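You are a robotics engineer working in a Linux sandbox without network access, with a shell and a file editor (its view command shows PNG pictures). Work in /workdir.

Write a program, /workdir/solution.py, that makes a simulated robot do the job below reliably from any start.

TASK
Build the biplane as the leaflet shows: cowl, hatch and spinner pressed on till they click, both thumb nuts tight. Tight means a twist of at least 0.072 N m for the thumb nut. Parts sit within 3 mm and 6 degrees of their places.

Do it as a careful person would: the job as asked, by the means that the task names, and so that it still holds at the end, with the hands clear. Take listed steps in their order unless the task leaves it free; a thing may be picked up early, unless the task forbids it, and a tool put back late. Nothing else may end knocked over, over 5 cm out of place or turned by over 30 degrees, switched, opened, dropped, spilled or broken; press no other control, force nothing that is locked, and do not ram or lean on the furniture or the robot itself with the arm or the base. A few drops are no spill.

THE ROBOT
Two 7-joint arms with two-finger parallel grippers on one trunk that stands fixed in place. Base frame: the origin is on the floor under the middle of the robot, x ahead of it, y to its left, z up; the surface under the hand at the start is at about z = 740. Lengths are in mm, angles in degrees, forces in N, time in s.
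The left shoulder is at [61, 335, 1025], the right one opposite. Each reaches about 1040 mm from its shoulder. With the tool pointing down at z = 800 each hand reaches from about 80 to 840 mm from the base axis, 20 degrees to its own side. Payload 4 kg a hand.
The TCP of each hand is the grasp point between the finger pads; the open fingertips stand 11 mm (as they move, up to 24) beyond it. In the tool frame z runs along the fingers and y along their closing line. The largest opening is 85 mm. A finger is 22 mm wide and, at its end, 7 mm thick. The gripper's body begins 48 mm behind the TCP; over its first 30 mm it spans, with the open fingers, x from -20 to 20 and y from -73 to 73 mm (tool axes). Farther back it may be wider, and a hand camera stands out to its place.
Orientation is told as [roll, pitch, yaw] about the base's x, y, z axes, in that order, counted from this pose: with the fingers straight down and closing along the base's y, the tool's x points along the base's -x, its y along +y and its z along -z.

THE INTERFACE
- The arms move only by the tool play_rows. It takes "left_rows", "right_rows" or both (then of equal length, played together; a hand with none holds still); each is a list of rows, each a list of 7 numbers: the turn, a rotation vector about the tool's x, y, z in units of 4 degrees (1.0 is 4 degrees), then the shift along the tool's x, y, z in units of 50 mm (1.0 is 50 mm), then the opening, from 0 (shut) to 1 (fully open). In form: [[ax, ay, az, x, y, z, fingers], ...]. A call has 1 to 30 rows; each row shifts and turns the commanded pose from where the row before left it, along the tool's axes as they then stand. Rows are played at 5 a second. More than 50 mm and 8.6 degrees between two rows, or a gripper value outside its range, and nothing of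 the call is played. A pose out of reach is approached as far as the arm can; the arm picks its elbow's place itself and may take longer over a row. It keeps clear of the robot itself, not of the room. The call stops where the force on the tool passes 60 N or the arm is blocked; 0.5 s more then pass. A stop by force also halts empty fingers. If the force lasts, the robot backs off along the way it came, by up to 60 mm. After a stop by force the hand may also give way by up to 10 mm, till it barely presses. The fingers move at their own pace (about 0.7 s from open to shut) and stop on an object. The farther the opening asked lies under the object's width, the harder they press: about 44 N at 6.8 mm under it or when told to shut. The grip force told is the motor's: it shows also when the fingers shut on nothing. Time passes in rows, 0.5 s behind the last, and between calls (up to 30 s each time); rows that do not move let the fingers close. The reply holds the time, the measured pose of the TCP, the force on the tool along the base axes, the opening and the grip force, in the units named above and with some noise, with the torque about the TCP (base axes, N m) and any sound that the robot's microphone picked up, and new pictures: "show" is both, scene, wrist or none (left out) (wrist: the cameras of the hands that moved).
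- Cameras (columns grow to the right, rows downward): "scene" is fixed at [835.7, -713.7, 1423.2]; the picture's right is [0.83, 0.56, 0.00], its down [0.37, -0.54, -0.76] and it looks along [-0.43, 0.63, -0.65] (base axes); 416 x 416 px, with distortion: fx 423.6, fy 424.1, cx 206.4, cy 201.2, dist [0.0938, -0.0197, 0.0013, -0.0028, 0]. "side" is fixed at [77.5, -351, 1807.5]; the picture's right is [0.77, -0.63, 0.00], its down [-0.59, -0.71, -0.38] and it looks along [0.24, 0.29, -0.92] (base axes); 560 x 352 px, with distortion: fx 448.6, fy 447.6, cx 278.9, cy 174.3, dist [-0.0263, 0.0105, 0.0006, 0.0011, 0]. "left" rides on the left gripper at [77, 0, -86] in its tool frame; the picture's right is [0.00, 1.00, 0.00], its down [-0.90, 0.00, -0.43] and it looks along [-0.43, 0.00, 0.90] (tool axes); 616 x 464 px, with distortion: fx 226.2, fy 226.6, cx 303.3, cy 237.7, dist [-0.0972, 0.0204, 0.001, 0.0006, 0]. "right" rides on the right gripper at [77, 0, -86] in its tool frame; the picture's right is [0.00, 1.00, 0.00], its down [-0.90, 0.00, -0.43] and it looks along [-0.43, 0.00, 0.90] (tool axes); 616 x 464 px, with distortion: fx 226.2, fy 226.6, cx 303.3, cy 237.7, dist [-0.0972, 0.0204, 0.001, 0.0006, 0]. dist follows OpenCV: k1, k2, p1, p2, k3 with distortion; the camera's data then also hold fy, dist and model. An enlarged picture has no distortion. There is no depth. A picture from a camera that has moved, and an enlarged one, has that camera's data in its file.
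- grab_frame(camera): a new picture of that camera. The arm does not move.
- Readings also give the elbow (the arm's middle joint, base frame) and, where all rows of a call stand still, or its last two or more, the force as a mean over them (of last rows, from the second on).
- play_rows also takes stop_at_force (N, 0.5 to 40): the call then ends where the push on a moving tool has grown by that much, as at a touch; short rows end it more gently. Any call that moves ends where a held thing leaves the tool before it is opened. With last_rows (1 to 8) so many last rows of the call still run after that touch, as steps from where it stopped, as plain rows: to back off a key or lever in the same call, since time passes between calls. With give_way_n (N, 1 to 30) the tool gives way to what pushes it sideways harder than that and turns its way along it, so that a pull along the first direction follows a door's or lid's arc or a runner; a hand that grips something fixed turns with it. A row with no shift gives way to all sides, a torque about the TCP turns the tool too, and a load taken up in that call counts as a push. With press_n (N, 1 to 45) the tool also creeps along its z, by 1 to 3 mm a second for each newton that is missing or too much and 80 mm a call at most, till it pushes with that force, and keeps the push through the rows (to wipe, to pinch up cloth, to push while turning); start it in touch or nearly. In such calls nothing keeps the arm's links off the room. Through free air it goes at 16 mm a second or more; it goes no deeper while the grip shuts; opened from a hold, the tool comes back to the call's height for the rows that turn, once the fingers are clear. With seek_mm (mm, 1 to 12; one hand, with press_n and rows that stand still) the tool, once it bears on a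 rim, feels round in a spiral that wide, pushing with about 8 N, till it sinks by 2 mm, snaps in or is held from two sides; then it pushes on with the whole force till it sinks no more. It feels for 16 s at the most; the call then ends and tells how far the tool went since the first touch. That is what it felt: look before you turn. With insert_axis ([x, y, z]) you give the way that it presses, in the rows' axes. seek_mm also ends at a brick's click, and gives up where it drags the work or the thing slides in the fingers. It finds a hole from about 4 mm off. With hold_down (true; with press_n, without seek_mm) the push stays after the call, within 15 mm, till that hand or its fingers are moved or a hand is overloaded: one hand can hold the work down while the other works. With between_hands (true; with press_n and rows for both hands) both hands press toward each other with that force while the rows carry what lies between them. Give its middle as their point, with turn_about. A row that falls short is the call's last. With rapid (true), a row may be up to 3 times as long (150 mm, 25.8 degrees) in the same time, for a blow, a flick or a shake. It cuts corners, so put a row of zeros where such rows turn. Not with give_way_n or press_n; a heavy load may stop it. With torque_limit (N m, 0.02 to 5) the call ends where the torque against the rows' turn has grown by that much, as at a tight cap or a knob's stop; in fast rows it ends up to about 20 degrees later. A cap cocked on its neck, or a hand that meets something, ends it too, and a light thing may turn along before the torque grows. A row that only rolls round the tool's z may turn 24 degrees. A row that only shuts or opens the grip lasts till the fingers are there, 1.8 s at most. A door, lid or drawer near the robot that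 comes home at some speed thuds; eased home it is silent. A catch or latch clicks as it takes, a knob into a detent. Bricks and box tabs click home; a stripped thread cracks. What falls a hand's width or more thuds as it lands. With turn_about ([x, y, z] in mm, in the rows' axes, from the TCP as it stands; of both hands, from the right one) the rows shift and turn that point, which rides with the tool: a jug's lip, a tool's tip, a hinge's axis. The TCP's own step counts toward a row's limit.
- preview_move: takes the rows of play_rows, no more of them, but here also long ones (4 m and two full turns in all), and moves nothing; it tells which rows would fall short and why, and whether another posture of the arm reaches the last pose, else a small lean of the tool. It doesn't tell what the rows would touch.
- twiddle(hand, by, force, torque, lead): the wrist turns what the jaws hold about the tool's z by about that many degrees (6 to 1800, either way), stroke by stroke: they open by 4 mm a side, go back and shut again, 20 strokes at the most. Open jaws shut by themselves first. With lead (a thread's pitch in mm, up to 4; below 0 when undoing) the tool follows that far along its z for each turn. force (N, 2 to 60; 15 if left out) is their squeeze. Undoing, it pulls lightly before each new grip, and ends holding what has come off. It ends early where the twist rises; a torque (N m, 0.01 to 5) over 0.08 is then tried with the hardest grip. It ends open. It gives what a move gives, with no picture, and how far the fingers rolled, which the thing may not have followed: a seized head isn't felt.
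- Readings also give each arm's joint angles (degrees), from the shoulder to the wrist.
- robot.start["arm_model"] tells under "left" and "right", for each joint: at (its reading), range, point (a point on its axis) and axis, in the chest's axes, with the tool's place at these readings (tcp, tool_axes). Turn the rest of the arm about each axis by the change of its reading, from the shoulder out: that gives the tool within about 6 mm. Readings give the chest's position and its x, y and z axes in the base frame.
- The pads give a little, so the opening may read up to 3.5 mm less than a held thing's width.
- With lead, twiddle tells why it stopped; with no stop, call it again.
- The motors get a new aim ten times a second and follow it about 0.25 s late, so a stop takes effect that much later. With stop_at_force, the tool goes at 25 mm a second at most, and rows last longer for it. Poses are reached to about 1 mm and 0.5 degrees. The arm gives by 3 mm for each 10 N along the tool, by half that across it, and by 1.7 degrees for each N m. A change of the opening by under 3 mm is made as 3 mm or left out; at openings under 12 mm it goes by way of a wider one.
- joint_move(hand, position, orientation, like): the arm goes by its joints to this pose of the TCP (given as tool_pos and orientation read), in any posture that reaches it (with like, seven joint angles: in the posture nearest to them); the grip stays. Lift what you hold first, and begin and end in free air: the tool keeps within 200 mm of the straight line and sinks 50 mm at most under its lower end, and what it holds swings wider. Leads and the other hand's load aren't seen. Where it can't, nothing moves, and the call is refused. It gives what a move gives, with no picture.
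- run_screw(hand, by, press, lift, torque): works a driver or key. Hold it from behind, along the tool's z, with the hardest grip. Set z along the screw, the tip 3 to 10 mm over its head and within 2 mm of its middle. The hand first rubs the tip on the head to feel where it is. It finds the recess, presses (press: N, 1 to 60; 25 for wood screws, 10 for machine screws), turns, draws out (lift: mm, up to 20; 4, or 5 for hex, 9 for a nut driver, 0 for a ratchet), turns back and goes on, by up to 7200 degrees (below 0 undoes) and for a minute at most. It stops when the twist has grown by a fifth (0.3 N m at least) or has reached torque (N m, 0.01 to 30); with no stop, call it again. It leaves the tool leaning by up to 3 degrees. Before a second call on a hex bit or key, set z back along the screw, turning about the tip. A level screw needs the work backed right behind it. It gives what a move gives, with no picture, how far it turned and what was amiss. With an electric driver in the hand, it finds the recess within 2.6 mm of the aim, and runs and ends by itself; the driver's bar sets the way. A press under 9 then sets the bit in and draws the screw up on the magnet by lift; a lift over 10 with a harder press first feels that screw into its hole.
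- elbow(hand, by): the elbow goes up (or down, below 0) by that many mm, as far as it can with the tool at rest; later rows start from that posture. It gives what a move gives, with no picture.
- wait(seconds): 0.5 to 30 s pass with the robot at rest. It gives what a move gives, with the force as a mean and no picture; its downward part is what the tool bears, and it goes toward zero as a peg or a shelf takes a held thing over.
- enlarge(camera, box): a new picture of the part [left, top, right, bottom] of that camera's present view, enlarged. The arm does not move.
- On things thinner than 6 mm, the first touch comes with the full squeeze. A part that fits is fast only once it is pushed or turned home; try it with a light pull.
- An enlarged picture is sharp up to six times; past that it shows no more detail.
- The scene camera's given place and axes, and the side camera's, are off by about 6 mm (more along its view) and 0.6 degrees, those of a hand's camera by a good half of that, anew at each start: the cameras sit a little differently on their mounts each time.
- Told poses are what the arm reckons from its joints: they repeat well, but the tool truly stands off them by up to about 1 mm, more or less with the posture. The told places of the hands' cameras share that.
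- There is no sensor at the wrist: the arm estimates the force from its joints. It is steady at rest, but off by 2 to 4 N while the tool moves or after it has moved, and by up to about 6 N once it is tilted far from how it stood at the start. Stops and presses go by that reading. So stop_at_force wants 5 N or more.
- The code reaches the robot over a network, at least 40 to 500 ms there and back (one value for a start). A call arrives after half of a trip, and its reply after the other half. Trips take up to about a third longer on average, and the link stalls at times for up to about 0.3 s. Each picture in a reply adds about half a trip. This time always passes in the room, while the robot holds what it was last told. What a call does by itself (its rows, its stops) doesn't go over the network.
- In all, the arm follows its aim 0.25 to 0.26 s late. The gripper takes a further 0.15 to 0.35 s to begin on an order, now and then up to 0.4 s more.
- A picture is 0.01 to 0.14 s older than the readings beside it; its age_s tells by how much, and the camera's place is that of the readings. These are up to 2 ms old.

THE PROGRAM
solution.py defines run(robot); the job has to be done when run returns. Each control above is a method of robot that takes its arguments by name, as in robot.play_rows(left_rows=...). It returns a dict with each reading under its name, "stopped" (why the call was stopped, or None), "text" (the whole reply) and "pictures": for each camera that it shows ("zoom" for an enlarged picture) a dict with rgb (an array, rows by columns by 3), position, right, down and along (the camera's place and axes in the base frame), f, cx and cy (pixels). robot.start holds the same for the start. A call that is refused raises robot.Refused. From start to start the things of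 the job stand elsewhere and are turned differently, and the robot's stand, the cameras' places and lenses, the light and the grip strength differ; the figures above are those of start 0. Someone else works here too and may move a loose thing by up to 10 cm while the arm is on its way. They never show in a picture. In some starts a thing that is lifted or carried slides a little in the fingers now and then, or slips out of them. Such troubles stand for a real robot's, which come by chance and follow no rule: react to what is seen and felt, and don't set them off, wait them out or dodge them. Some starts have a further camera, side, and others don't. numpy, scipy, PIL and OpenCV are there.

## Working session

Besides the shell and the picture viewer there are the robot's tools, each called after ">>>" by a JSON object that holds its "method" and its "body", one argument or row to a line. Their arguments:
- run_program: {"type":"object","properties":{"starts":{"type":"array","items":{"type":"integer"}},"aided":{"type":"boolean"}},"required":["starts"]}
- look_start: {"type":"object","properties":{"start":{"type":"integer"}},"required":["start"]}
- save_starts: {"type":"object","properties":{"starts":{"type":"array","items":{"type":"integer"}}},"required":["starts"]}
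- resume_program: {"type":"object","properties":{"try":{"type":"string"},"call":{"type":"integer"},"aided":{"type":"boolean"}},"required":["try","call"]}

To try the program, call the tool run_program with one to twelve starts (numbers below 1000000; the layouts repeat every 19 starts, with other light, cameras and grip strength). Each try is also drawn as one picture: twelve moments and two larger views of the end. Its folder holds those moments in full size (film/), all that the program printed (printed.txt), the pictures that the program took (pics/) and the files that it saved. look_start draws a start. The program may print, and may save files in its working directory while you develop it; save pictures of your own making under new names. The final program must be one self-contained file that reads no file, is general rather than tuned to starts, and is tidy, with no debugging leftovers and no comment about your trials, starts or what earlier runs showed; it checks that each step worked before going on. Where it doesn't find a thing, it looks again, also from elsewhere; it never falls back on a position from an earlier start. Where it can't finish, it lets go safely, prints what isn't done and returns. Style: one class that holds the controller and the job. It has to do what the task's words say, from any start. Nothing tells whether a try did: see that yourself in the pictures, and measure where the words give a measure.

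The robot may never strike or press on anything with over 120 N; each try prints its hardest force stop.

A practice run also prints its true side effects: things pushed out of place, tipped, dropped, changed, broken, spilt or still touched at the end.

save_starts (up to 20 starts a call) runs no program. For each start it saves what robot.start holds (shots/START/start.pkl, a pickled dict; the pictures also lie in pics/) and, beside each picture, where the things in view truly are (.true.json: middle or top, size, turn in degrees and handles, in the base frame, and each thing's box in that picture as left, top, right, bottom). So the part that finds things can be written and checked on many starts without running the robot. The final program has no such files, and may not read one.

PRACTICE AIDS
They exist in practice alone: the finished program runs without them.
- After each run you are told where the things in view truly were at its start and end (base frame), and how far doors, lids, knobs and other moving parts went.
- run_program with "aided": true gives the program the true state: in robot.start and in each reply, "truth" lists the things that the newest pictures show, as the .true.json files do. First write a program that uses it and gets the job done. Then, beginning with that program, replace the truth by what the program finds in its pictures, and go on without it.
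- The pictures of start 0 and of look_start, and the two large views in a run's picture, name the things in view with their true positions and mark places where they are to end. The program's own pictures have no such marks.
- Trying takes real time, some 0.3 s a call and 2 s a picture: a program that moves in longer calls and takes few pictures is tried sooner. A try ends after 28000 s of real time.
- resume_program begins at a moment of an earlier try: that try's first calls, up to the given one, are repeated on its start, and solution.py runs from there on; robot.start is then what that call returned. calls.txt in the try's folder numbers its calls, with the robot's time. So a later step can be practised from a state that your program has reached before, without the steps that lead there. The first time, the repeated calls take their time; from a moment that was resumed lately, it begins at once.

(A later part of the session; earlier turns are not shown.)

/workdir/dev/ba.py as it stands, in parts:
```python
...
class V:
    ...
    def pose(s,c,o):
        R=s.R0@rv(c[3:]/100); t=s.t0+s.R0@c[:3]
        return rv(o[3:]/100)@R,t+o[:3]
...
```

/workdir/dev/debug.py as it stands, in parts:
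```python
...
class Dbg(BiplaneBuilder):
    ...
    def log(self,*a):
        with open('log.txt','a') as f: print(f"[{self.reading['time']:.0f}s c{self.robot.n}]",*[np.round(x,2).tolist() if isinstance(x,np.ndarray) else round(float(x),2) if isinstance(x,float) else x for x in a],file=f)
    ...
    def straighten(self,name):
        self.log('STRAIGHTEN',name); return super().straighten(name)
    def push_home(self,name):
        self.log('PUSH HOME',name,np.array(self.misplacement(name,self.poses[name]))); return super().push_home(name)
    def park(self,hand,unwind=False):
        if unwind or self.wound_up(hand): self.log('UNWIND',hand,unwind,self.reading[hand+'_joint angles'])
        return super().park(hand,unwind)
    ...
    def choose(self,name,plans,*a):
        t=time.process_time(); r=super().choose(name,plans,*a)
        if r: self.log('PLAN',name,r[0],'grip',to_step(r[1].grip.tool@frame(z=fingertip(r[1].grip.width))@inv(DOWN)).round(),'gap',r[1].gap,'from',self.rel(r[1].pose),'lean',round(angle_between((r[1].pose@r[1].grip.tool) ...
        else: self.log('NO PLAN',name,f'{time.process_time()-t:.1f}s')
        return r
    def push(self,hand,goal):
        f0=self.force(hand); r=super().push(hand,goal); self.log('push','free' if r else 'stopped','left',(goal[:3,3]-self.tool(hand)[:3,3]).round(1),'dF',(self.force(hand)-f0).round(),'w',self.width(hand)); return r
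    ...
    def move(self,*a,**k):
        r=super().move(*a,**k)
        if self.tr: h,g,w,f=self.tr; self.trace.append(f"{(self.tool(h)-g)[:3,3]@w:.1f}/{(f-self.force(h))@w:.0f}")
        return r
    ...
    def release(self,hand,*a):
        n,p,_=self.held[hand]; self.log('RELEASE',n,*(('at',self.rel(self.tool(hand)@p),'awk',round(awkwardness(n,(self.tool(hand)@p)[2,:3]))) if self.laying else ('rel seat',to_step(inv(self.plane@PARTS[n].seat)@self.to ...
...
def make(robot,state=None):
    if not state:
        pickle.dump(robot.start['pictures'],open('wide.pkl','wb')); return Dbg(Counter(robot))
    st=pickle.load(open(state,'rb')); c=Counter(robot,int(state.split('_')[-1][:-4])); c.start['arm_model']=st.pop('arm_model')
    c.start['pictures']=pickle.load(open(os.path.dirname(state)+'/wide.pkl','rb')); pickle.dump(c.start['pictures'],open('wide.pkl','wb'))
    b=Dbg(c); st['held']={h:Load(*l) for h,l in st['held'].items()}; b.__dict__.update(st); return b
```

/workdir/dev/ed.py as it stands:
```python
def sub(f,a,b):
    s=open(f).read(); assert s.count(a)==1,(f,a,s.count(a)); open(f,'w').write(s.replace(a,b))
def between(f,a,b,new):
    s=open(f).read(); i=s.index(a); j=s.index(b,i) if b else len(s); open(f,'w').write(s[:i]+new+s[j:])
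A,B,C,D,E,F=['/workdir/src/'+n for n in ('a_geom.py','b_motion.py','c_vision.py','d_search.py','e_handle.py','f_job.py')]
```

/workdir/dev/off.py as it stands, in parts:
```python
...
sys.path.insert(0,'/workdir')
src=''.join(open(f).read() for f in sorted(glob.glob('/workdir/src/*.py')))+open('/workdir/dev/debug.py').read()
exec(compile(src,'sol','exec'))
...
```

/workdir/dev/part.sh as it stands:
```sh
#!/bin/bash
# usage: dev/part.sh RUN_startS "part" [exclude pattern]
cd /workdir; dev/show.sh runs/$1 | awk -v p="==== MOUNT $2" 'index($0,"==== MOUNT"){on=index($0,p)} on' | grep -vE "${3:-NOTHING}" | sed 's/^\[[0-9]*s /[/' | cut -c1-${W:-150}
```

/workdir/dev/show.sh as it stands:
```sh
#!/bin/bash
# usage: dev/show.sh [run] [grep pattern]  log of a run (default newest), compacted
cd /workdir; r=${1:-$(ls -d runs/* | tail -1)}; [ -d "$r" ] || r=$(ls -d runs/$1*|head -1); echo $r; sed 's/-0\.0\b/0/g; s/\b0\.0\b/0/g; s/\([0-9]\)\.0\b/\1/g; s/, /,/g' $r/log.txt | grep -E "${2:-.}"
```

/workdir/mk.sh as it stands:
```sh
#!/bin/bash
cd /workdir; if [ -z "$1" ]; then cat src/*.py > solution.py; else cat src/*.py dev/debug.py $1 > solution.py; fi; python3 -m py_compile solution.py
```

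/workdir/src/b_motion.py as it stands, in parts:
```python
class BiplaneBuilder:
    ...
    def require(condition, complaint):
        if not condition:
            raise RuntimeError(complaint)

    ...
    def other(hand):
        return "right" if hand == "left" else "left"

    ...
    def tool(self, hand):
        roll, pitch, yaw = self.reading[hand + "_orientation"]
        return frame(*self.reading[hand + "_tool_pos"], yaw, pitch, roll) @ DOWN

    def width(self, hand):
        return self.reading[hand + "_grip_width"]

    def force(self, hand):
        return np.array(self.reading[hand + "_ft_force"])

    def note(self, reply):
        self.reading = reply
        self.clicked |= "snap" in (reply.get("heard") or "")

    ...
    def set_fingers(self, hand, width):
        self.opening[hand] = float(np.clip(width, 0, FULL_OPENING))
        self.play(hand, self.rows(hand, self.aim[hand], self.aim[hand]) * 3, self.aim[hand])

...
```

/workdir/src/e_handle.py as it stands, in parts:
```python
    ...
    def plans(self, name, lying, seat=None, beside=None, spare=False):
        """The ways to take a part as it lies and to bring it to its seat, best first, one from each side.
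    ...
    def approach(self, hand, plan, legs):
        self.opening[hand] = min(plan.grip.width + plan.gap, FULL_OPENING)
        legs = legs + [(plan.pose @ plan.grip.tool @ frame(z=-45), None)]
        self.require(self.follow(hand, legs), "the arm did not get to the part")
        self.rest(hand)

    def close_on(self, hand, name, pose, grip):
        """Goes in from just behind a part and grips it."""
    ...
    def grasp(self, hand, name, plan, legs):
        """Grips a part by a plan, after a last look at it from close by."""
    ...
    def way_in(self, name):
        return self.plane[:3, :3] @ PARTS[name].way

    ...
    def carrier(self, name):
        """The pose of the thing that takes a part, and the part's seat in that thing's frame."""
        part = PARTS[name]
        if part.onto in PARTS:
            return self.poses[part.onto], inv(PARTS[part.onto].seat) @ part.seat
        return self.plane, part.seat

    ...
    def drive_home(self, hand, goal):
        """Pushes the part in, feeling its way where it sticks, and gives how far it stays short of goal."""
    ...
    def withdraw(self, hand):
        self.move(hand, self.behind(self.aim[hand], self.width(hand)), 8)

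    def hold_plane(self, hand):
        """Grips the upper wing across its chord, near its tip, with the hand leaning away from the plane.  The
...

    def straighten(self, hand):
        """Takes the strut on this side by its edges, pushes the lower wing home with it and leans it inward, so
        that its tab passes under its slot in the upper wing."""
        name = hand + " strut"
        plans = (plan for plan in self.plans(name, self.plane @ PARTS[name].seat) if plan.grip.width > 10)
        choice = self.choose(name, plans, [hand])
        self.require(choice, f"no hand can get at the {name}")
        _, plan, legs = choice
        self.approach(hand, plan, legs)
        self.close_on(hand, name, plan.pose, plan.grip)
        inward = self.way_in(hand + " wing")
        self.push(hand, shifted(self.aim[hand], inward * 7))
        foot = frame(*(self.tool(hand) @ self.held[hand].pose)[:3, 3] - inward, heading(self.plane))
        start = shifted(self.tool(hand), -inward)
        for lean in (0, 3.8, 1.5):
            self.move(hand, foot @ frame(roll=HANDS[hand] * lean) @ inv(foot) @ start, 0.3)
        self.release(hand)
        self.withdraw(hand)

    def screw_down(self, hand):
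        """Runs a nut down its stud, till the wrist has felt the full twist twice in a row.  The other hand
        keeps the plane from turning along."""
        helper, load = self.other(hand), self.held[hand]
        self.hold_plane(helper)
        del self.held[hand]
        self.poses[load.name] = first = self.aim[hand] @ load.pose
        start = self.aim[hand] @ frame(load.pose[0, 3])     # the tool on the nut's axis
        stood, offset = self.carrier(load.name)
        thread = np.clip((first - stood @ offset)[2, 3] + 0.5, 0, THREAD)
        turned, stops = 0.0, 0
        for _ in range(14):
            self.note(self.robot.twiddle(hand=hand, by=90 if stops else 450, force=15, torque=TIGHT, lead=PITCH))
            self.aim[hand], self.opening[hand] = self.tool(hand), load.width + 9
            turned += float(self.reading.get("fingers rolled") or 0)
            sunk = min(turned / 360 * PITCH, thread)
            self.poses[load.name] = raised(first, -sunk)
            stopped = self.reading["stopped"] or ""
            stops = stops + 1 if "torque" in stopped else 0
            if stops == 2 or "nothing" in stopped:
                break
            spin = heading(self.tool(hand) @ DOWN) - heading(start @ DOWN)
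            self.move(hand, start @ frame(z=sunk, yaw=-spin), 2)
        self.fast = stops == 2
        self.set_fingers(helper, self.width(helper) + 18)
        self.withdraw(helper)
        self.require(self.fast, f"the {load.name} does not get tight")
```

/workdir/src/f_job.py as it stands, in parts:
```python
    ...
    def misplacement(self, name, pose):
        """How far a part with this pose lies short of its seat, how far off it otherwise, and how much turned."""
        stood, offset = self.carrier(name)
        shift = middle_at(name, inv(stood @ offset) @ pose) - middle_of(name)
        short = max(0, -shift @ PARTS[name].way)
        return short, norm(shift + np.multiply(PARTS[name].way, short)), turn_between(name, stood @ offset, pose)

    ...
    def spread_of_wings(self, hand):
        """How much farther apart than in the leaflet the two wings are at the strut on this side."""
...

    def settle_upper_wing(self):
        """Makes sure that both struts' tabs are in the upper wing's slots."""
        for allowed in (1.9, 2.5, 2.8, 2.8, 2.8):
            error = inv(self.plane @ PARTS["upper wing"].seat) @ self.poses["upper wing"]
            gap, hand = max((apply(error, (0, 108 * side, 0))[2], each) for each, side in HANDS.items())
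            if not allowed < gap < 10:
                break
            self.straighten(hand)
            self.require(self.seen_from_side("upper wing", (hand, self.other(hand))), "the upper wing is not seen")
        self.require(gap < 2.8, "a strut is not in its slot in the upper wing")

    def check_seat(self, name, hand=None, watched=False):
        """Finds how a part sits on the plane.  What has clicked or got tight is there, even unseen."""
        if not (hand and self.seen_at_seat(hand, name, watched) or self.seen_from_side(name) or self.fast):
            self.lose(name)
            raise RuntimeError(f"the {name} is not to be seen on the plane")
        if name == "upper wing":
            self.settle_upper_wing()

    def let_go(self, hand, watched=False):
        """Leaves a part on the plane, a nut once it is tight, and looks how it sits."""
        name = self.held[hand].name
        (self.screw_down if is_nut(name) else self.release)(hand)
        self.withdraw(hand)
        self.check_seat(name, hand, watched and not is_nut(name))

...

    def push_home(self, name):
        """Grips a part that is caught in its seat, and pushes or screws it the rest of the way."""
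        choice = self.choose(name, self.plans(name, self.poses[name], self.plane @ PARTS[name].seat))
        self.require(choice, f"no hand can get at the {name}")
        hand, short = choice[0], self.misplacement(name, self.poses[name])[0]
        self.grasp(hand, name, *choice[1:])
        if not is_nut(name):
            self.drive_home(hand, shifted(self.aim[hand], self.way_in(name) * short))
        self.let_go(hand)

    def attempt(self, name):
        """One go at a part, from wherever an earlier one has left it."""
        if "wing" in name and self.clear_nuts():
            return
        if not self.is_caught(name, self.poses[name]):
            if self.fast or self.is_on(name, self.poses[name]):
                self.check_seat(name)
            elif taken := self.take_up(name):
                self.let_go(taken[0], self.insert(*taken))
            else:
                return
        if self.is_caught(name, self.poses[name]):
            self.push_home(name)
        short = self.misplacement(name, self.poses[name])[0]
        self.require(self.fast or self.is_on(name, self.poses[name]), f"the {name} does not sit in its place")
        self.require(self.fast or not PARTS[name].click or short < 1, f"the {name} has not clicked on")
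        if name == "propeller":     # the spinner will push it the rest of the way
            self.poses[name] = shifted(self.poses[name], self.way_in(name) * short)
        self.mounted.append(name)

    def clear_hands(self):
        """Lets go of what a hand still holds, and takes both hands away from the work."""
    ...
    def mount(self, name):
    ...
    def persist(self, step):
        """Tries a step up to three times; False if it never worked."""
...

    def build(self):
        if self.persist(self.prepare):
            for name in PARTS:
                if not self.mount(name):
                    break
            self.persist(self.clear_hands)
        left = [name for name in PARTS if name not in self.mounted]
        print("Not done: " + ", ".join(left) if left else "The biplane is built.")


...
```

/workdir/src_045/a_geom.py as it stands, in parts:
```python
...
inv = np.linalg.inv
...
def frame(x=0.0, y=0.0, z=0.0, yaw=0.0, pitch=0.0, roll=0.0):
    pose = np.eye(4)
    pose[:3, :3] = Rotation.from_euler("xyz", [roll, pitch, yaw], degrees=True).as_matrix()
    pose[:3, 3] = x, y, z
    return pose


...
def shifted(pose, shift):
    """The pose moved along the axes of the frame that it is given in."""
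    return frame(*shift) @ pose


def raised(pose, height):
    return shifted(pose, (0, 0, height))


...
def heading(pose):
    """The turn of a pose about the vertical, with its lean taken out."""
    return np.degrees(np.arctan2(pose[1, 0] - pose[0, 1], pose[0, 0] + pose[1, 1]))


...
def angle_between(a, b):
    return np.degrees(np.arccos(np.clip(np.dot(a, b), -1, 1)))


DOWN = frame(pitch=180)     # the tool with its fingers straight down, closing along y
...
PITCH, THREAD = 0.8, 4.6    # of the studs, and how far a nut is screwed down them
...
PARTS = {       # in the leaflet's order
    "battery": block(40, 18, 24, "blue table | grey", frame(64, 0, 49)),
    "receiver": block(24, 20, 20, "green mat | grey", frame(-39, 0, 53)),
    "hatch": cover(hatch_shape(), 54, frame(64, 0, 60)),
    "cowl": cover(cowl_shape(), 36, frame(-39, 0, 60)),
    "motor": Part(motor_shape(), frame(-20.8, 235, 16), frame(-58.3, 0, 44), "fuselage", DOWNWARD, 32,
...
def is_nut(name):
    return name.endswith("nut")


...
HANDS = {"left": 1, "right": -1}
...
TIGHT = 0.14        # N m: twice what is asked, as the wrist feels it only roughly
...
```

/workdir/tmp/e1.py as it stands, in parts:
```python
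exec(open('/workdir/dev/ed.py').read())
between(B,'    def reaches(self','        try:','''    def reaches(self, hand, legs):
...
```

```bash
cd /workdir && python3 - <<'EOT'
exec(open('/workdir/dev/ed.py').read())
between(E,'    def straighten(self, hand):','    def screw_down(','''    def straighten(self, hand):
        """Takes the strut on this side by its edges and pushes the lower wing home with it.  It is then pressed
        down a little, leant inward till its tab is under its slot in the upper wing, and raised again."""
        name, inward = hand + " strut", self.way_in(hand + " wing")
        seat, standing = self.plane @ PARTS[name].seat, np.matmul(*self.carrier(name))
        sag, droop = (seat - standing)[2, 3], angle_between(seat[:3, 2], standing[:3, 2])
        choice = self.choose(name, (plan for plan in self.plans(name, seat) if plan.grip.width > 10), [hand])
        self.require(choice, f"no hand can get at the {name}")
        _, plan, legs = choice
        self.approach(hand, plan, legs)
        self.close_on(hand, name, shifted(plan.pose, (standing - seat)[:3, 3]), plan.grip)
        self.push(hand, shifted(self.aim[hand], inward * 7))
        start = self.tool(hand)
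        foot = frame(*(start @ self.held[hand].pose)[:3, 3], heading(self.plane))
        for lean, rise in ((0, -1.5), (droop + 3, -1.5), (droop + 2, sag - 2), (droop, sag - 2)):
            self.move(hand, foot @ frame(z=rise, roll=HANDS[hand] * lean) @ inv(foot) @ start, 0.3)
        self.release(hand)
        self.withdraw(hand)

''')
between(F,'    def settle_upper_wing(self):','    def check_seat(','''    def settle_struts(self):
        """Makes sure that both struts' tabs are in the upper wing's slots."""
        for hand in HANDS:
            for goes_left in range(3, -1, -1):
                if self.spread_of_wings(hand) < 4.2:
                    break
                self.require(goes_left, f"the {hand} strut is not in its slot in the upper wing")
                self.straighten(hand)

''')
sub(F,'''        if name == "upper wing":
            self.settle_upper_wing()''','''        if name == "upper wing":
            self.settle_struts()''')
sub('/workdir/dev/debug.py','''    def push_home(self,name):''','''    def spread_of_wings(self,hand):
        r=super().spread_of_wings(hand); self.log('SPREAD',hand,r); return r
    def push_home(self,name):''')
EOT
cat > dev/r4.py <<'EOT'
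def run(robot):
    b=make(robot,'/workdir/runs/045_start198/state_810.pkl'); b.aim={h:b.tool(h) for h in HANDS}
    mv=b.move
    def spy(*a,**k):
        r=mv(*a,**k)
        if 'right' in b.held:
            t=robot.enlarge(camera='scene',box=[130,130,300,300])['truth']+robot.grab_frame(camera='left')['truth']
            b.log(b.force('right'),{(x['name'][:7],*[int(v) for v in x['centre']],x['tilt']) for x in t if x['name'] in('wing strut','lower wing','upper wing') and x['centre'][1]<60})
        return r
    b.move=spy; b.nopath=True
    try: b.settle_struts()
    finally: b.park('right')
EOT
./mk.sh dev/r4.py
```

```text
(no output)
```

>>> {"method": "resume_program", "body": {
  "try": "045_start198",
  "call": 810,
  "aided": true
}}

```text
start 198: the program crashed; ended at 1694 s after 98 calls; force stops 0; side effects: none; picture: runs/049_start198/film.png
truly, at the start (base frame, mm): lower wing middle [643.0, 332.0, 768.0], turned -90.0 degrees; lower wing middle [563.0, -261.0, 768.0], turned -90.0 degrees; wing strut middle [576.0, 170.0, 799.0], turned -90.0 degrees; wing strut middle [576.0, -100.0, 799.0], turned -90.0 degrees; upper wing middle [643.0, -205.0, 768.0], turned -90.0 degrees; tailplane middle [564.0, 340.0, 766.0], turned -90.0 degrees; tail fin middle [645.0, 214.0, 781.0], turned -90.0 degrees; micro receiver middle [331.0, 244.0, 762.0], turned 57.0 degrees; two-cell battery middle [378.0, -260.0, 764.0], turned 170.0 degrees; nose motor middle [437.0, 270.0, 768.0], turned -90.0 degrees; small propeller middle [459.0, 370.0, 782.0], turned -90.0 degrees; thumb nut middle [369.0, -129.0, 758.0], turned -152.0 degrees; thumb nut middle [510.0, -143.0, 758.0], turned -171.0 degrees; top cowl middle [370.0, 189.0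, 761.0], turned -66.0 degrees; canopy hatch middle [450.0, -110.0, 766.0], turned -63.0 degrees; spinner cone middle [419.0, -305.0, 781.0], turned -90.0 degrees
truly, at the end (base frame, mm): lower wing middle [483.0, 114.0, 779.0], turned -89.0 degrees; lower wing middle [485.0, -40.0, 777.0], turned -90.0 degrees; wing strut middle [477.0, 147.0, 822.0], turned -89.0 degrees; wing strut middle [481.0, -76.0, 819.0], turned -90.0 degrees; upper wing middle [484.0, 39.0, 868.0], turned -89.0 degrees; tailplane middle [642.0, 40.0, 815.0], turned -89.0 degrees; tail fin middle [648.0, 40.0, 835.0], turned -89.0 degrees; nose motor middle [400.0, 37.0, 796.0], turned -89.0 degrees; small propeller middle [388.0, 37.0, 795.0], turned -89.0 degrees; thumb nut middle [479.0, 62.0, 878.0], turned 132.0 degrees; thumb nut middle [480.0, 14.0, 879.0], turned -122.0 degrees; top cowl middle [441.0, 37.0, 821.0], turned -89.0 degrees; canopy hatch middle [544.0, 39.0, 826.0], turned -89.0 degrees; spinner cone middle [375.0, 37.0, 795.0], turned -89.0 degrees; trailing edge strip middle [730.0, -477.0, 755.0], turned 6.0 degrees; top spar middle [733.0, -530.0, 756.0], turned 0.0 degrees
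Traceback (most recent call last):
  File "solution.py", line 2402, in run
    try: b.settle_struts()
         ~~~~~~~~~~~~~~~^^
  File "solution.py", line 2116, in settle_struts
    self.require(goes_left, f"the {hand} strut is not in its slot in the upper wing")
    ~~~~~~~~~~~~^^^^^^^^^^^^^^^^^^^^^^^^^^^^^^^^^^^^^^^^^^^^^^^^^^^^^^^^^^^^^^^^^^^^^
  File "solution.py", line 677, in require
    raise RuntimeError(complaint)
RuntimeError: the right strut is not in its slot in the upper wing
```

```bash
cd /workdir && cat runs/049_start198/log.txt | grep -vE "watch|fingers"| cut -c1-220
```

```text
[1558s c810] UNWIND right False [104.1, 68.6, 116.5, 83.3, -68.7, 117.2, -160.1]
[1566s c816] fit1 left wing 0.97 doubt 0.56 d [-0.8, 2.2, -0.5, 0.0, 0.0, -0.2]
[1566s c816] fit2 upper wing 0.94 doubt 0.82 d [-0.4, -0.6, -0.8, 0.0, -0.0, 0.1]
[1566s c816] SPREAD left 1.93
[1572s c822] fit3 right wing 0.97 doubt 0.52 d [0.5, -1.5, -0.7, 2.5, 0.4, 0.0]
[1572s c822] fit4 upper wing 0.94 doubt 0.79 d [0.7, 0.2, 0.8, -0.3, 0.1, -0.1]
[1572s c822] SPREAD right 6.53
[1572s c822] STRAIGHTEN right
[1572s c823] PLAN right strut right grip [0.0, 0.0, 22.0, 47.0, -47.0, 81.0] gap 16 from [-0.6, -106.6, 33.0, 0.0, 0.0, 0.2] lean 60 to None 7.2s
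[1591s c830] [0.4, -2.4, -0.2] {('upper w', 484, 38, 868, 0), ('wing st', 480, -76, 818, 5), ('lower w', 485, -40, 777, 4)}
[1591s c830] push stopped left [-0.9, 6.2, -0.1] dF [-0.0, -1.0, -0.0] w 18.0
[1593s c831] [0.1, -2.3, 2.4] {('upper w', 484, 38, 868, 0), ('wing st', 480, -76, 818, 5), ('lower w', 485, -40, 777, 4)}
[1597s c832] [1.2, -6.6, 4.6] {('upper w', 484, 38, 868, 0), ('wing st', 480, -75, 818, 5), ('lower w', 485, -40, 777, 4)}
[1601s c833] [3.7, -3.0, -1.5] {('wing st', 480, -74, 822, 4), ('upper w', 484, 41, 869, 1), ('lower w', 485, -39, 780, 2)}
[1603s c834] [2.9, -1.0, -0.7] {('wing st', 480, -74, 822, 4), ('upper w', 484, 41, 869, 2), ('lower w', 485, -39, 780, 2)}
[1603s c834] RELEASE right strut rel seat [1.3, -2.4, -2.3, -3.9, 0.4, 0.2]
[1613s c840] fit5 right wing 0.98 doubt 0.62 d [-0.3, -0.0, 0.4, -0.2, -0.1, 0.3]
[1613s c840] fit6 upper wing 0.94 doubt 1.22 d [0.0, -0.2, 0.3, -0.2, -0.3, 0.1]
[1613s c840] SPREAD right 6.42
[1613s c840] STRAIGHTEN right
[1613s c841] PLAN right strut right grip [0.0, 0.0, 22.0, 47.0, -47.0, 81.0] gap 16 from [-0.6, -106.6, 33.0, 0.0, 0.0, 0.2] lean 60 to None 6.5s
[1633s c848] [1.6, 0.8, -0.9] {('upper w', 484, 38, 868, 0), ('wing st', 480, -76, 818, 5), ('lower w', 485, -40, 777, 4)}
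[1633s c848] push stopped left [-0.6, 6.6, -0.5] dF [0.0, 0.0, -1.0] w 18.0
[1634s c849] [1.7, 0.8, 1.4] {('upper w', 484, 38, 868, 0), ('wing st', 480, -76, 818, 6), ('lower w', 485, -40, 777, 4)}
[1638s c850] [-0.2, -6.6, 4.3] {('upper w', 484, 38, 868, 0), ('wing st', 480, -76, 818, 5), ('lower w', 485, -40, 777, 4)}
[1642s c851] [1.2, -4.5, -1.3] {('wing st', 479, -75, 820, 5), ('lower w', 484, -40, 778, 3), ('upper w', 483, 39, 869, 1)}
[1644s c852] [0.9, -4.7, -1.2] {('upper w', 484, 40, 869, 1), ('lower w', 484, -40, 779, 2), ('wing st', 479, -75, 821, 5)}
[1644s c852] RELEASE right strut rel seat [0.2, -3.1, -2.0, -4.1, 0.1, -0.3]
[1653s c858] fit7 right wing 0.98 doubt 0.64 d [2.1, -0.6, 0.7, -0.1, 1.0, -0.1]
[1653s c858] fit8 upper wing 0.95 doubt 1.12 d [0.2, 0.0, 0.2, 0.0, 0.3, 0.0]
[1653s c858] SPREAD right 5.76
[1653s c858] STRAIGHTEN right
[1653s c859] PLAN right strut right grip [0.0, 0.0, 22.0, 47.0, -47.0, 81.0] gap 16 from [-0.6, -106.6, 33.0, 0.0, 0.0, 0.2] lean 60 to None 6.3s
[1672s c866] [1.7, -1.9, 0.8] {('lower w', 485, -39, 778, 3), ('wing st', 481, -75, 819, 5), ('upper w', 484, 39, 868, 0)}
[1672s c866] push stopped left [0.3, 6.6, -0.4] dF [2.0, 0.0, -1.0] w 18.0
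[1674s c867] [1.5, -1.7, 3.1] {('upper w', 484, 39, 868, 0), ('lower w', 485, -40, 777, 3), ('wing st', 481, -76, 819, 6)}
[1677s c868] [1.3, -7.0, 5.1] {('upper w', 484, 39, 868, 0), ('wing st', 481, -75, 819, 5), ('lower w', 485, -39, 777, 3)}
[1681s c869] [3.2, -3.7, -0.9] {('lower w', 485, -39, 779, 3), ('upper w', 484, 40, 869, 1), ('wing st', 481, -75, 820, 5)}
[1682s c870] [0.7, -4.0, -1.1] {('upper w', 484, 41, 869, 1), ('lower w', 486, -39, 780, 2), ('wing st', 481, -74, 822, 5)}
[1682s c870] RELEASE right strut rel seat [2.1, -3.1, -1.4, -3.9, 0.1, -0.2]
[1691s c876] fit9 right wing 0.97 doubt 0.63 d [0.8, 0.2, 0.3, -0.3, 0.2, 0.6]
[1691s c876] fit10 upper wing 0.94 doubt 1.11 d [0.6, 0.5, 0.2, -0.2, 0.1, 0.5]
[1691s c876] SPREAD right 5.6
```

```bash
cd /workdir && python3 - <<'EOT'
exec(open('/workdir/dev/ed.py').read())
old=open('/workdir/src_045/e_handle.py').read()
between(E,'    def straighten(self, hand):','    def screw_down(',old[old.index('    def straighten(self, hand):'):old.index('    def screw_down(')])
between(E,'    def screw_down(',None,'''    def turn_nut(self, hand, way=1):
        """Runs a nut down its stud, till the wrist has felt the full twist twice in a row; with a way of -1 it
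        is slackened instead.  The other hand keeps the plane from turning along."""
        helper, load = self.other(hand), self.held[hand]
        self.hold_plane(helper)
        del self.held[hand]
        self.poses[load.name] = first = self.aim[hand] @ load.pose
        start = self.aim[hand] @ frame(load.pose[0, 3])     # the tool on the nut's axis
        stood, offset = self.carrier(load.name)
        thread = np.clip((first - stood @ offset)[2, 3] + 0.5, 0, THREAD)
        goes, force, torque = (14, 15, TIGHT) if way > 0 else (2, 40, 2 * TIGHT)
        turned, stops = 0.0, 0
        for _ in range(goes):
            self.note(self.robot.twiddle(hand=hand, by=way * (90 if stops else 450), force=force, torque=torque,
                                         lead=way * PITCH))
            self.aim[hand], self.opening[hand] = self.tool(hand), load.width + 9
            turned += way * abs(float(self.reading.get("fingers rolled") or 0))
            sunk = min(turned / 360 * PITCH, thread)
            self.poses[load.name] = raised(first, -sunk)
            stopped = self.reading["stopped"] or ""
            stops = stops + 1 if "torque" in stopped else 0
            if stops == 2 or "nothing" in stopped:
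                break
            spin = heading(self.tool(hand) @ DOWN) - heading(start @ DOWN)
            self.move(hand, start @ frame(z=sunk, yaw=-spin), 2)
        self.fast = stops == 2
        self.set_fingers(helper, self.width(helper) + 18)
        self.withdraw(helper)
        self.require(self.fast or way < 0, f"the {load.name} does not get tight")
''')
sub(F,'(self.screw_down if is_nut(name) else self.release)(hand)','(self.turn_nut if is_nut(name) else self.release)(hand)')
between(F,'    def settle_struts(self):','    def check_seat(','''    def settle_struts(self):
        """Makes sure that both struts' tabs are in the upper wing's slots.  To put one right, the nuts have to
        be slack."""
        for hand, last in product(HANDS, (False, False, False, True)):
            if hand in settled:
                pass

''')
between(F,'    def settle_struts(self):','    def check_seat(','''    def settle_struts(self):
        """Makes sure that both struts' tabs are in the upper wing's slots; tight nuts are slackened for that."""
        for hand in HANDS:
            for goes_left in (3, 2, 1, 0):
                if self.spread_of_wings(hand) < 4.2:
                    break
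                self.require(goes_left, f"the {hand} strut is not in its slot in the upper wing")
                for nut in list(filter(is_nut, self.mounted)):
                    turner = self.grip_at_seat(nut)
                    self.mounted.remove(nut)
                    self.turn_nut(turner, -1)
                    self.withdraw(turner)
                self.straighten(hand)

''')
between(F,'    def push_home(self, name):','    def attempt(','''    def grip_at_seat(self, name):
        """Grips a part that is on the plane, and gives the hand that has it."""
        choice = self.choose(name, self.plans(name, self.poses[name], self.plane @ PARTS[name].seat))
        self.require(choice, f"no hand can get at the {name}")
        self.grasp(choice[0], name, *choice[1:])
        return choice[0]

    def push_home(self, name):
        """Pushes or screws a part that is caught in its seat the rest of the way."""
        short = self.misplacement(name, self.poses[name])[0]
        hand = self.grip_at_seat(name)
        if not is_nut(name):
            self.drive_home(hand, shifted(self.aim[hand], self.way_in(name) * short))
        self.let_go(hand)

''')
between(F,'    def build(self):','\n\ndef run(robot)','''    def inspect(self):
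        """Looks whether the struts have stayed in while the nuts were turned."""
        self.clear_hands()
        self.settle_struts()

    def build(self):
        sound = False
        if self.persist(self.prepare):
            for _ in range(3):
                if not all(name in self.mounted or self.mount(name) for name in PARTS):
                    break
                sound = self.persist(self.inspect)
                if len(self.mounted) == len(PARTS):
                    break
            self.persist(self.clear_hands)
        left = [name for name in PARTS if name not in self.mounted] or ([] if sound else ["the struts' check"])
        print("Not done: " + ", ".join(left) if left else "The biplane is built.")
''')
EOT
cat > dev/r4.py <<'EOT'
def run(robot):
    b=make(robot,'/workdir/runs/045_start198/state_810.pkl'); b.aim={h:b.tool(h) for h in HANDS}
    b.prepare=lambda: None; b.tried=[]
    b.build()
EOT
./mk.sh dev/r4.py
```

```text
(no output)
```

>>> {"method": "resume_program", "body": {
  "try": "045_start198",
  "call": 810
}}

```text
start 198: the program ran to its end; ended at 2215 s after 182 calls; force stops 0; side effects: none; picture: runs/050_start198/film.png
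truly, at the start (base frame, mm): lower wing middle [643.0, 332.0, 768.0], turned -90.0 degrees; lower wing middle [563.0, -261.0, 768.0], turned -90.0 degrees; wing strut middle [576.0, 170.0, 799.0], turned -90.0 degrees; wing strut middle [576.0, -100.0, 799.0], turned -90.0 degrees; upper wing middle [643.0, -205.0, 768.0], turned -90.0 degrees; tailplane middle [564.0, 340.0, 766.0], turned -90.0 degrees; tail fin middle [645.0, 214.0, 781.0], turned -90.0 degrees; micro receiver middle [331.0, 244.0, 762.0], turned 57.0 degrees; two-cell battery middle [378.0, -260.0, 764.0], turned 170.0 degrees; nose motor middle [437.0, 270.0, 768.0], turned -90.0 degrees; small propeller middle [459.0, 370.0, 782.0], turned -90.0 degrees; thumb nut middle [369.0, -129.0, 758.0], turned -152.0 degrees; thumb nut middle [510.0, -143.0, 758.0], turned -171.0 degrees; top cowl middle [370.0, 189.0, 761.0], turned -66.0 degrees; canopy hatch middle [450.0, -110.0, 766.0], turned -63.0 degrees; spinner cone middle [419.0, -305.0, 781.0], turned -90.0 degrees
truly, at the end (base frame, mm): lower wing middle [484.0, 114.0, 779.0], turned -89.0 degrees; lower wing middle [484.0, -39.0, 779.0], turned -90.0 degrees; wing strut middle [478.0, 147.0, 822.0], turned -90.0 degrees; wing strut middle [479.0, -71.0, 822.0], turned -90.0 degrees; upper wing middle [484.0, 38.0, 868.0], turned -90.0 degrees; tailplane middle [642.0, 39.0, 814.0], turned -89.0 degrees; tail fin middle [647.0, 39.0, 834.0], turned -89.0 degrees; nose motor middle [400.0, 37.0, 796.0], turned -89.0 degrees; small propeller middle [388.0, 37.0, 795.0], turned -90.0 degrees; thumb nut middle [479.0, 62.0, 878.0], turned 159.0 degrees; thumb nut middle [480.0, 14.0, 878.0], turned 112.0 degrees; top cowl middle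 [440.0, 37.0, 821.0], turned -89.0 degrees; canopy hatch middle [543.0, 38.0, 826.0], turned -90.0 degrees; spinner cone middle [375.0, 37.0, 795.0], turned -89.0 degrees; trailing edge strip middle [730.0, -477.0, 755.0], turned 6.0 degrees; top spar middle [733.0, -530.0, 756.0], turned 0.0 degrees
The biplane is built.
```

```bash
cd /workdir && dev/show.sh runs/050_start198 | grep -vE "watch|fingers (l|r)|PATH"| cut -c1-170
```

```text
runs/050_start198
[1558s c810] UNWIND right False [104.1,68.6,116.5,83.3,-68.7,117.2,-160.1]
[1565s c816] fit1 left wing 0.97 doubt 0.55 d [-0.9,2,-0.3,0,0.1,-0.2]
[1565s c816] fit2 upper wing 0.94 doubt 0.83 d [-0.5,-0.7,-0.6,0,0,0]
[1565s c816] SPREAD left 1.96
[1571s c822] fit3 right wing 0.96 doubt 0.51 d [0.5,-1.2,-0.5,2.4,0.4,0]
[1571s c822] fit4 upper wing 0.93 doubt 0.82 d [0.8,0.4,0.7,-0.3,0.1,0]
[1571s c822] SPREAD right 6.55
[1575s c826] PLAN left nut left grip [0,0,4,0,0,180] gap 16 from [-1,25.9,120.2,1.1,0.1,-149.4] lean 1 to [-1.1,25.4,120,0,0,90.2] 0.4s
[1584s c830] fit5 left nut 0.76 doubt 0.17 d [0,-0.4,0,0,0,0.1]
[1592s c837] fit6 upper wing 0.98 doubt 0.58 d [-0.1,-0.1,0,0.1,0,0]
[1692s c852] PLAN right nut right grip [0,0,4,0,0,0] gap 16 from [-1,-22.6,120.1,0.9,0,-149.6] lean 1 to [-0.9,-22.6,120,0,0,90.2] 0.4s
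[1699s c855] fit7 right nut 0.84 doubt 0.16 d [0.4,0.1,0,0,0,0]
[1708s c862] fit8 upper wing 0.93 doubt 0.61 d [0.4,-0.8,0.3,0.1,0,-0.2]
[1810s c873] STRAIGHTEN right
[1819s c877] PLAN right strut right grip [0,0,22,47,-47,81] gap 16 from [-0.6,-106.6,33,0,0,0.2] lean 60 to None 7.7s
[1840s c885] push stopped left [-0.1,2.6,-0.1] dF [4,-2,-1] w 18
[1846s c888] RELEASE right strut rel seat [0.4,4.1,0.2,-1.3,0,-0.1]
[1855s c894] fit9 right wing 0.96 doubt 0.63 d [-0.5,0.5,0.4,-2.1,-0.2,0]
[1855s c894] fit10 upper wing 0.95 doubt 1.26 d [0.2,0.6,0.9,-1.5,-0.3,-0.7]
[1855s c894] SPREAD right 6.61
[1855s c894] STRAIGHTEN right
[1855s c895] PLAN right strut right grip [0,3,27,47,-47,81] gap 16 from [-0.6,-106.6,33,0,0,0.2] lean 60 to None 6.3s
[1874s c902] push stopped left [-0.2,5.5,-0.2] dF [-1,0,-2] w 18
[1880s c905] RELEASE right strut rel seat [0.3,0.7,-0.6,-1.9,0,-0.1]
[1890s c911] fit11 right wing 0.99 doubt 0.65 d [0,0.4,0.3,-0.3,0,0.2]
[1890s c911] fit12 upper wing 0.94 doubt 1.20 d [0.1,-0.8,-0.5,1.6,0,0.6]
[1890s c911] SPREAD right 2.33
[1890s c911] CHECKPOINT before left nut call 911 real 430 cpu 19
[1890s c911] ==== MOUNT left nut
[1890s c911] PUSH HOME left nut [1.85,0.55,0.72]
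[1893s c915] PLAN left nut left grip [0,0,4,0,0,180] gap 16 from [-0.4,25.8,122.7,-0.1,-0.9,60.7] lean 1 to [-1.1,25.4,120,0,0,90.2] 0.2s
[1898s c918] fit13 left nut 0.79 doubt 0.16 d [-0.2,0.9,0,0,0,-0.2]
[1907s c925] fit14 upper wing 0.99 doubt 0.57 d [0.7,0.5,-0.3,0,0,0.1]
[2007s c939] fit15 upper wing 0.99 doubt 0.23 d [0.1,0.6,-0.1,0,0.1,-0.1]
[2007s c939] fit16 left nut 0.78 doubt 0.50 d [0,-0.3,-0.6,0.1,0.1,0.1]
[2007s c939] ==== DONE left nut True rel seat [0.2,0,0.1,0.1,0.1,0.1]
[2007s c939] CHECKPOINT before right nut call 939 real 591 cpu 20
[2007s c939] ==== MOUNT right nut
[2007s c939] PUSH HOME right nut [0.01,0.67,0.53]
[2015s c944] PLAN right nut right grip [0,0,4,0,0,0] gap 16 from [-0.1,-22.2,120.8,-0.2,-0.7,60.4] lean 1 to [-0.8,-22,120,0,0,90.2] 0.3s
[2019s c947] fit17 right nut 0.82 doubt 0.17 d [0.2,1.1,0,0,0,0.1]
[2028s c954] fit18 upper wing 0.95 doubt 0.60 d [0,-0.8,-0.2,0.1,0,0.1]
[2190s c972] fit19 upper wing 0.97 doubt 0.19 d [0.6,0.7,-0.1,0.3,0.1,0]
[2190s c972] fit20 right nut 0.86 doubt 0.44 d [-0.3,-0.9,-0.2,0.2,-0.6,0]
[2190s c972] ==== DONE right nut True rel seat [0,-0.7,0.5,0.2,-0.6,0]
[2202s c982] fit21 left wing 0.99 doubt 0.56 d [-0.3,-0.2,-0.1,-0.1,0,-0.3]
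[2202s c982] fit22 upper wing 0.94 doubt 0.85 d [-0.6,-0.7,-1.2,-0.1,0,0.2]
[2202s c982] SPREAD left 1.95
[2209s c988] fit23 right wing 0.99 doubt 0.53 d [0.1,-0.9,-0.3,0.2,0.3,0.1]
[2209s c988] fit24 upper wing 0.94 doubt 0.79 d [0.9,0.2,0.9,-0.2,0.1,-0.1]
[2209s c988] SPREAD right 2.57
```

```bash
cd /workdir; W=170 dev/part.sh 045_start191 "fin" "watch|fingers|cand|fit.*(fusel|easel|tailpl)|carry|feed" | head -90
```

```text
[c469] ==== MOUNT fin
[c473] PLAN fin left grip [5,0,18,0,0,0] gap 16 from [163.2,178.6,11,0,0,0] lean 0 to [166.9,-1.8,66,0,0,0] 1.0s
[c476] fit123 fin 0.80 doubt 0.23 d [0.2,0.8,0,0,0,2.4]
   c482 play_rows {'stopped': 'stopped in row 7 (left hand): the held thing left the tool'}
[c497] PLANE [0.6,-1.7,0,0,0,-0.2] True
[c505] rec126 fin 0.42 [155.9,56.9,17.6,19.7,-9,110.9] awk 22 7.3s
[c525] rec132 fin 0.78 [167.9,74.8,2.9,90.3,-1.8,-1.9] awk 150 11.3s
[c525] NO PLAN fin 0.1s
[c530] PLAN fin right grip [0,-2,-12,-69,69,69] gap 16 from [167.9,74.8,2.8,90,-1.9,-1.9] lean 0 to None 1.9s
[c533] fit133 fin 0.00 doubt inf d [0,0,0,0,0,0]
[c533] fit134 fin 0.00 doubt inf d [0,0,0,0,0,0]
[c536] way out [30,8,3]
[c539] HAND OVER right
[c551] !! TROUBLE fin RuntimeError('the hands cannot meet to turn the fin over')
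[c551] LAY DOWN fin
[c557] push stopped left [0.6,0.7,-4.7] dF [-1,-2,3] w 21.8
[c557] RELEASE fin at [-63.1,-222.2,2.7,90,-1.7,-1.7] awk 150
[c570] PLANE [0.4,-1.7,0,0,0,-0.2] True
[c578] rec137 fin 0.77 [-64.5,-222.9,1.4,90.2,-3,-2.8] awk 150 11.6s
[c578] NO PLAN fin 0.1s
[c578] NO PLAN fin 1.2s
[c580] NO PLAN fin 1.2s
[c580] NO PLAN fin 0.0s
[c580] NUDGE fin
[c586] nudged True
[c595] rec138 fin 0.76 [18.8,-205.3,3.5,90.3,-6.9,-6.3] awk 150 11.4s
[c595] NO PLAN fin 0.1s
[c606] PLAN fin left grip [0,-2,-12,-69,69,69] gap 16 from [18.8,-205.3,3.4,89.8,-6.6,-6.6] lean 0 to None 24.5s
[c609] fit139 fin 0.84 doubt 0.12 d [-1.2,-0.1,0.1,0,0,0.2]
[c613] HAND OVER left
[c625] !! TROUBLE fin RuntimeError('the hands cannot meet to turn the fin over')
[c625] LAY DOWN fin
[c631] push stopped left [0.2,0.1,-4.6] dF [1,-1,0] w 21.8
[c631] RELEASE fin at [-100.8,178.5,3.2,89.6,-6.3,-6.4] awk 150
[c644] PLANE [1.5,-0.9,0,0,0,-0.2] True
[c655] rec142 fin 0.79 [-100,177.2,2.8,90.2,-5.9,-5.1] awk 150 11.5s
[c655] NO PLAN fin 0.1s
[c666] PLAN fin right grip [9,-2,18,0,127,127] gap 16 from [-100,177.2,2.7,89.9,-5.5,-5.5] lean 0 to None 23.9s
[c669] fit143 fin 0.83 doubt 0.13 d [0.8,1.3,0.1,0,0.1,-0.2]
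[c673] HAND OVER right
   c680 play_rows {'stopped': 'stopped in row 19 (right hand): the held thing left the tool','heard': 'thud'}
[c694] PLANE [1.5,-1.2,0,0,0,-0.2] True
[c705] rec146 fin 0.73 [-49.1,145.2,3.2,59.6,82.1,82.4] awk 150 11.6s
[c705] NO PLAN fin 0.1s
[c716] PLAN fin right grip [9,-2,18,0,127,127] gap 16 from [-49.1,145.2,3.3,59.8,82.3,82.3] lean 0 to None 24.8s
[c719] fit147 fin 0.82 doubt 0.13 d [1.1,0.6,0.1,0,0,-0.4]
[c723] HAND OVER right
[c731] !! TROUBLE fin RuntimeError('the hands cannot meet to turn the fin over')
[c731] LAY DOWN fin
[c737] push stopped left [-0.4,0.3,-5] dF [0,-1,0] w 58.8
[c737] RELEASE fin at [-76,-249.1,2.9,59.7,82.1,82.2] awk 150
[c750] PLANE [1.2,-0.9,0,0,0,-0.2] True
[c758] rec150 fin 0.80 [-74.8,-248.3,2,59.2,82.4,82.2] awk 150 11.8s
[c758] NO PLAN fin 0.1s
[c769] PLAN fin left grip [-1,1,18,16,119,119] gap 16 from [-74.8,-248.3,2,59.7,82.4,82.4] lean 15 to None 25.0s
[c772] fit151 fin 0.73 doubt 0.18 d [-1.3,-1.3,0.1,-0.1,0,0.5]
[c772] fit152 fin 0.84 doubt 0.35 d [-1.2,-1.4,0.3,-1.1,-1.2,0.7]
[c776] HAND OVER left
[c780] !! TROUBLE fin RuntimeError('the hands cannot meet to turn the fin over')
[c780] LAY DOWN fin
[c786] push stopped left [0.3,0,-4] dF [1,0,0] w 58.8
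[c786] RELEASE fin at [-116.7,150.9,2,59.2,82.8,82.5] awk 150
[c799] PLANE [1.1,-1,0,0,0,-0.2] True
[c810] rec155 fin 0.78 [-115.6,151.4,3.7,59.8,83,82.6] awk 150 11.8s
[c810] NO PLAN fin 0.1s
[c821] PLAN fin right grip [-1,1,18,16,119,119] gap 16 from [-115.6,151.4,3.5,59.5,82.7,82.7] lean 15 to None 23.8s
[c824] fit156 fin 0.87 doubt 0.19 d [0.4,1.7,0,0,0,-0.3]
[c828] HAND OVER right
[c841] fit157 fin 0.82 doubt 0.13 d [-2.6,0.9,0.5,-0.3,-0.7,0]
[c841] fit158 fin 0.68 doubt 0.85 d [0.3,0.1,0.1,0,0,0]
[c845] !! PATH right -2.24 0 other hand of 6
[c849] handed over [0,0,16,-69,0,166]
[c857] fit162 fin 0.75 doubt 0.12 d [2.6,-0.3,-0.4,0,-0.7,0]
[c857] fit163 fin 0.76 doubt 0.13 d [2.6,-0.4,-0.4,-0.1,-0.7,0.1]
[c857] fit164 fin 0.74 doubt 0.11 d [0,0,0,0,0,0.1]
[c857] fit165 fin 0.56 doubt 0.15 d [2.4,-0.2,0.4,0,12.2,-0.3]
[c857] fit166 fin 0.78 doubt 0.10 d [0.2,-0.1,-0.8,0,1,0.1]
[c857] fit167 fin 0.76 doubt 0.12 d [2.6,-0.3,-0.4,-0.1,-14.7,0]
[c857] fit168 fin 0.75 doubt 0.10 d [0,-0.1,0,0,0,0.1]
[c857] fit169 fin 0.37 doubt 0.23 d [-8.8,0,6.9,-0.1,1.8,0.1]
[c857] fit170 fin 0.34 doubt 0.24 d [-0.2,0,0,0,0.4,0]
[c857] fit171 fin 0.29 doubt 0.30 d [5.4,-0.1,-5.6,0.1,-11.6,-0.3]
[c857] fit172 fin 0.32 doubt 0.25 d [0.7,0,-0.2,0,-0.9,0]
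[c865] push stopped left [0.5,0.3,-7] dF [-1,-1,-2] w 4.1
[c866] wiggle 0.6 [0.6,0.5,-2.3] [-2,0,1]
[c867] push free left [0,-0.1,-2.2] dF [0,1,4] w 4.1
[c868] RELEASE fin rel seat [1.1,0,-0.1,0.3,0,0.6]
[c873] fit176 fin 0.83 doubt 0.09 d [-0.3,0.2,-1.2,0.2,-0.2,0.4]
[c873] ==== DONE fin True rel seat [0.9,-0.1,0.6,0.6,-0.2,0.6]
[c873] CHECKPOINT before left wing call 873 real 1222 cpu 377
```

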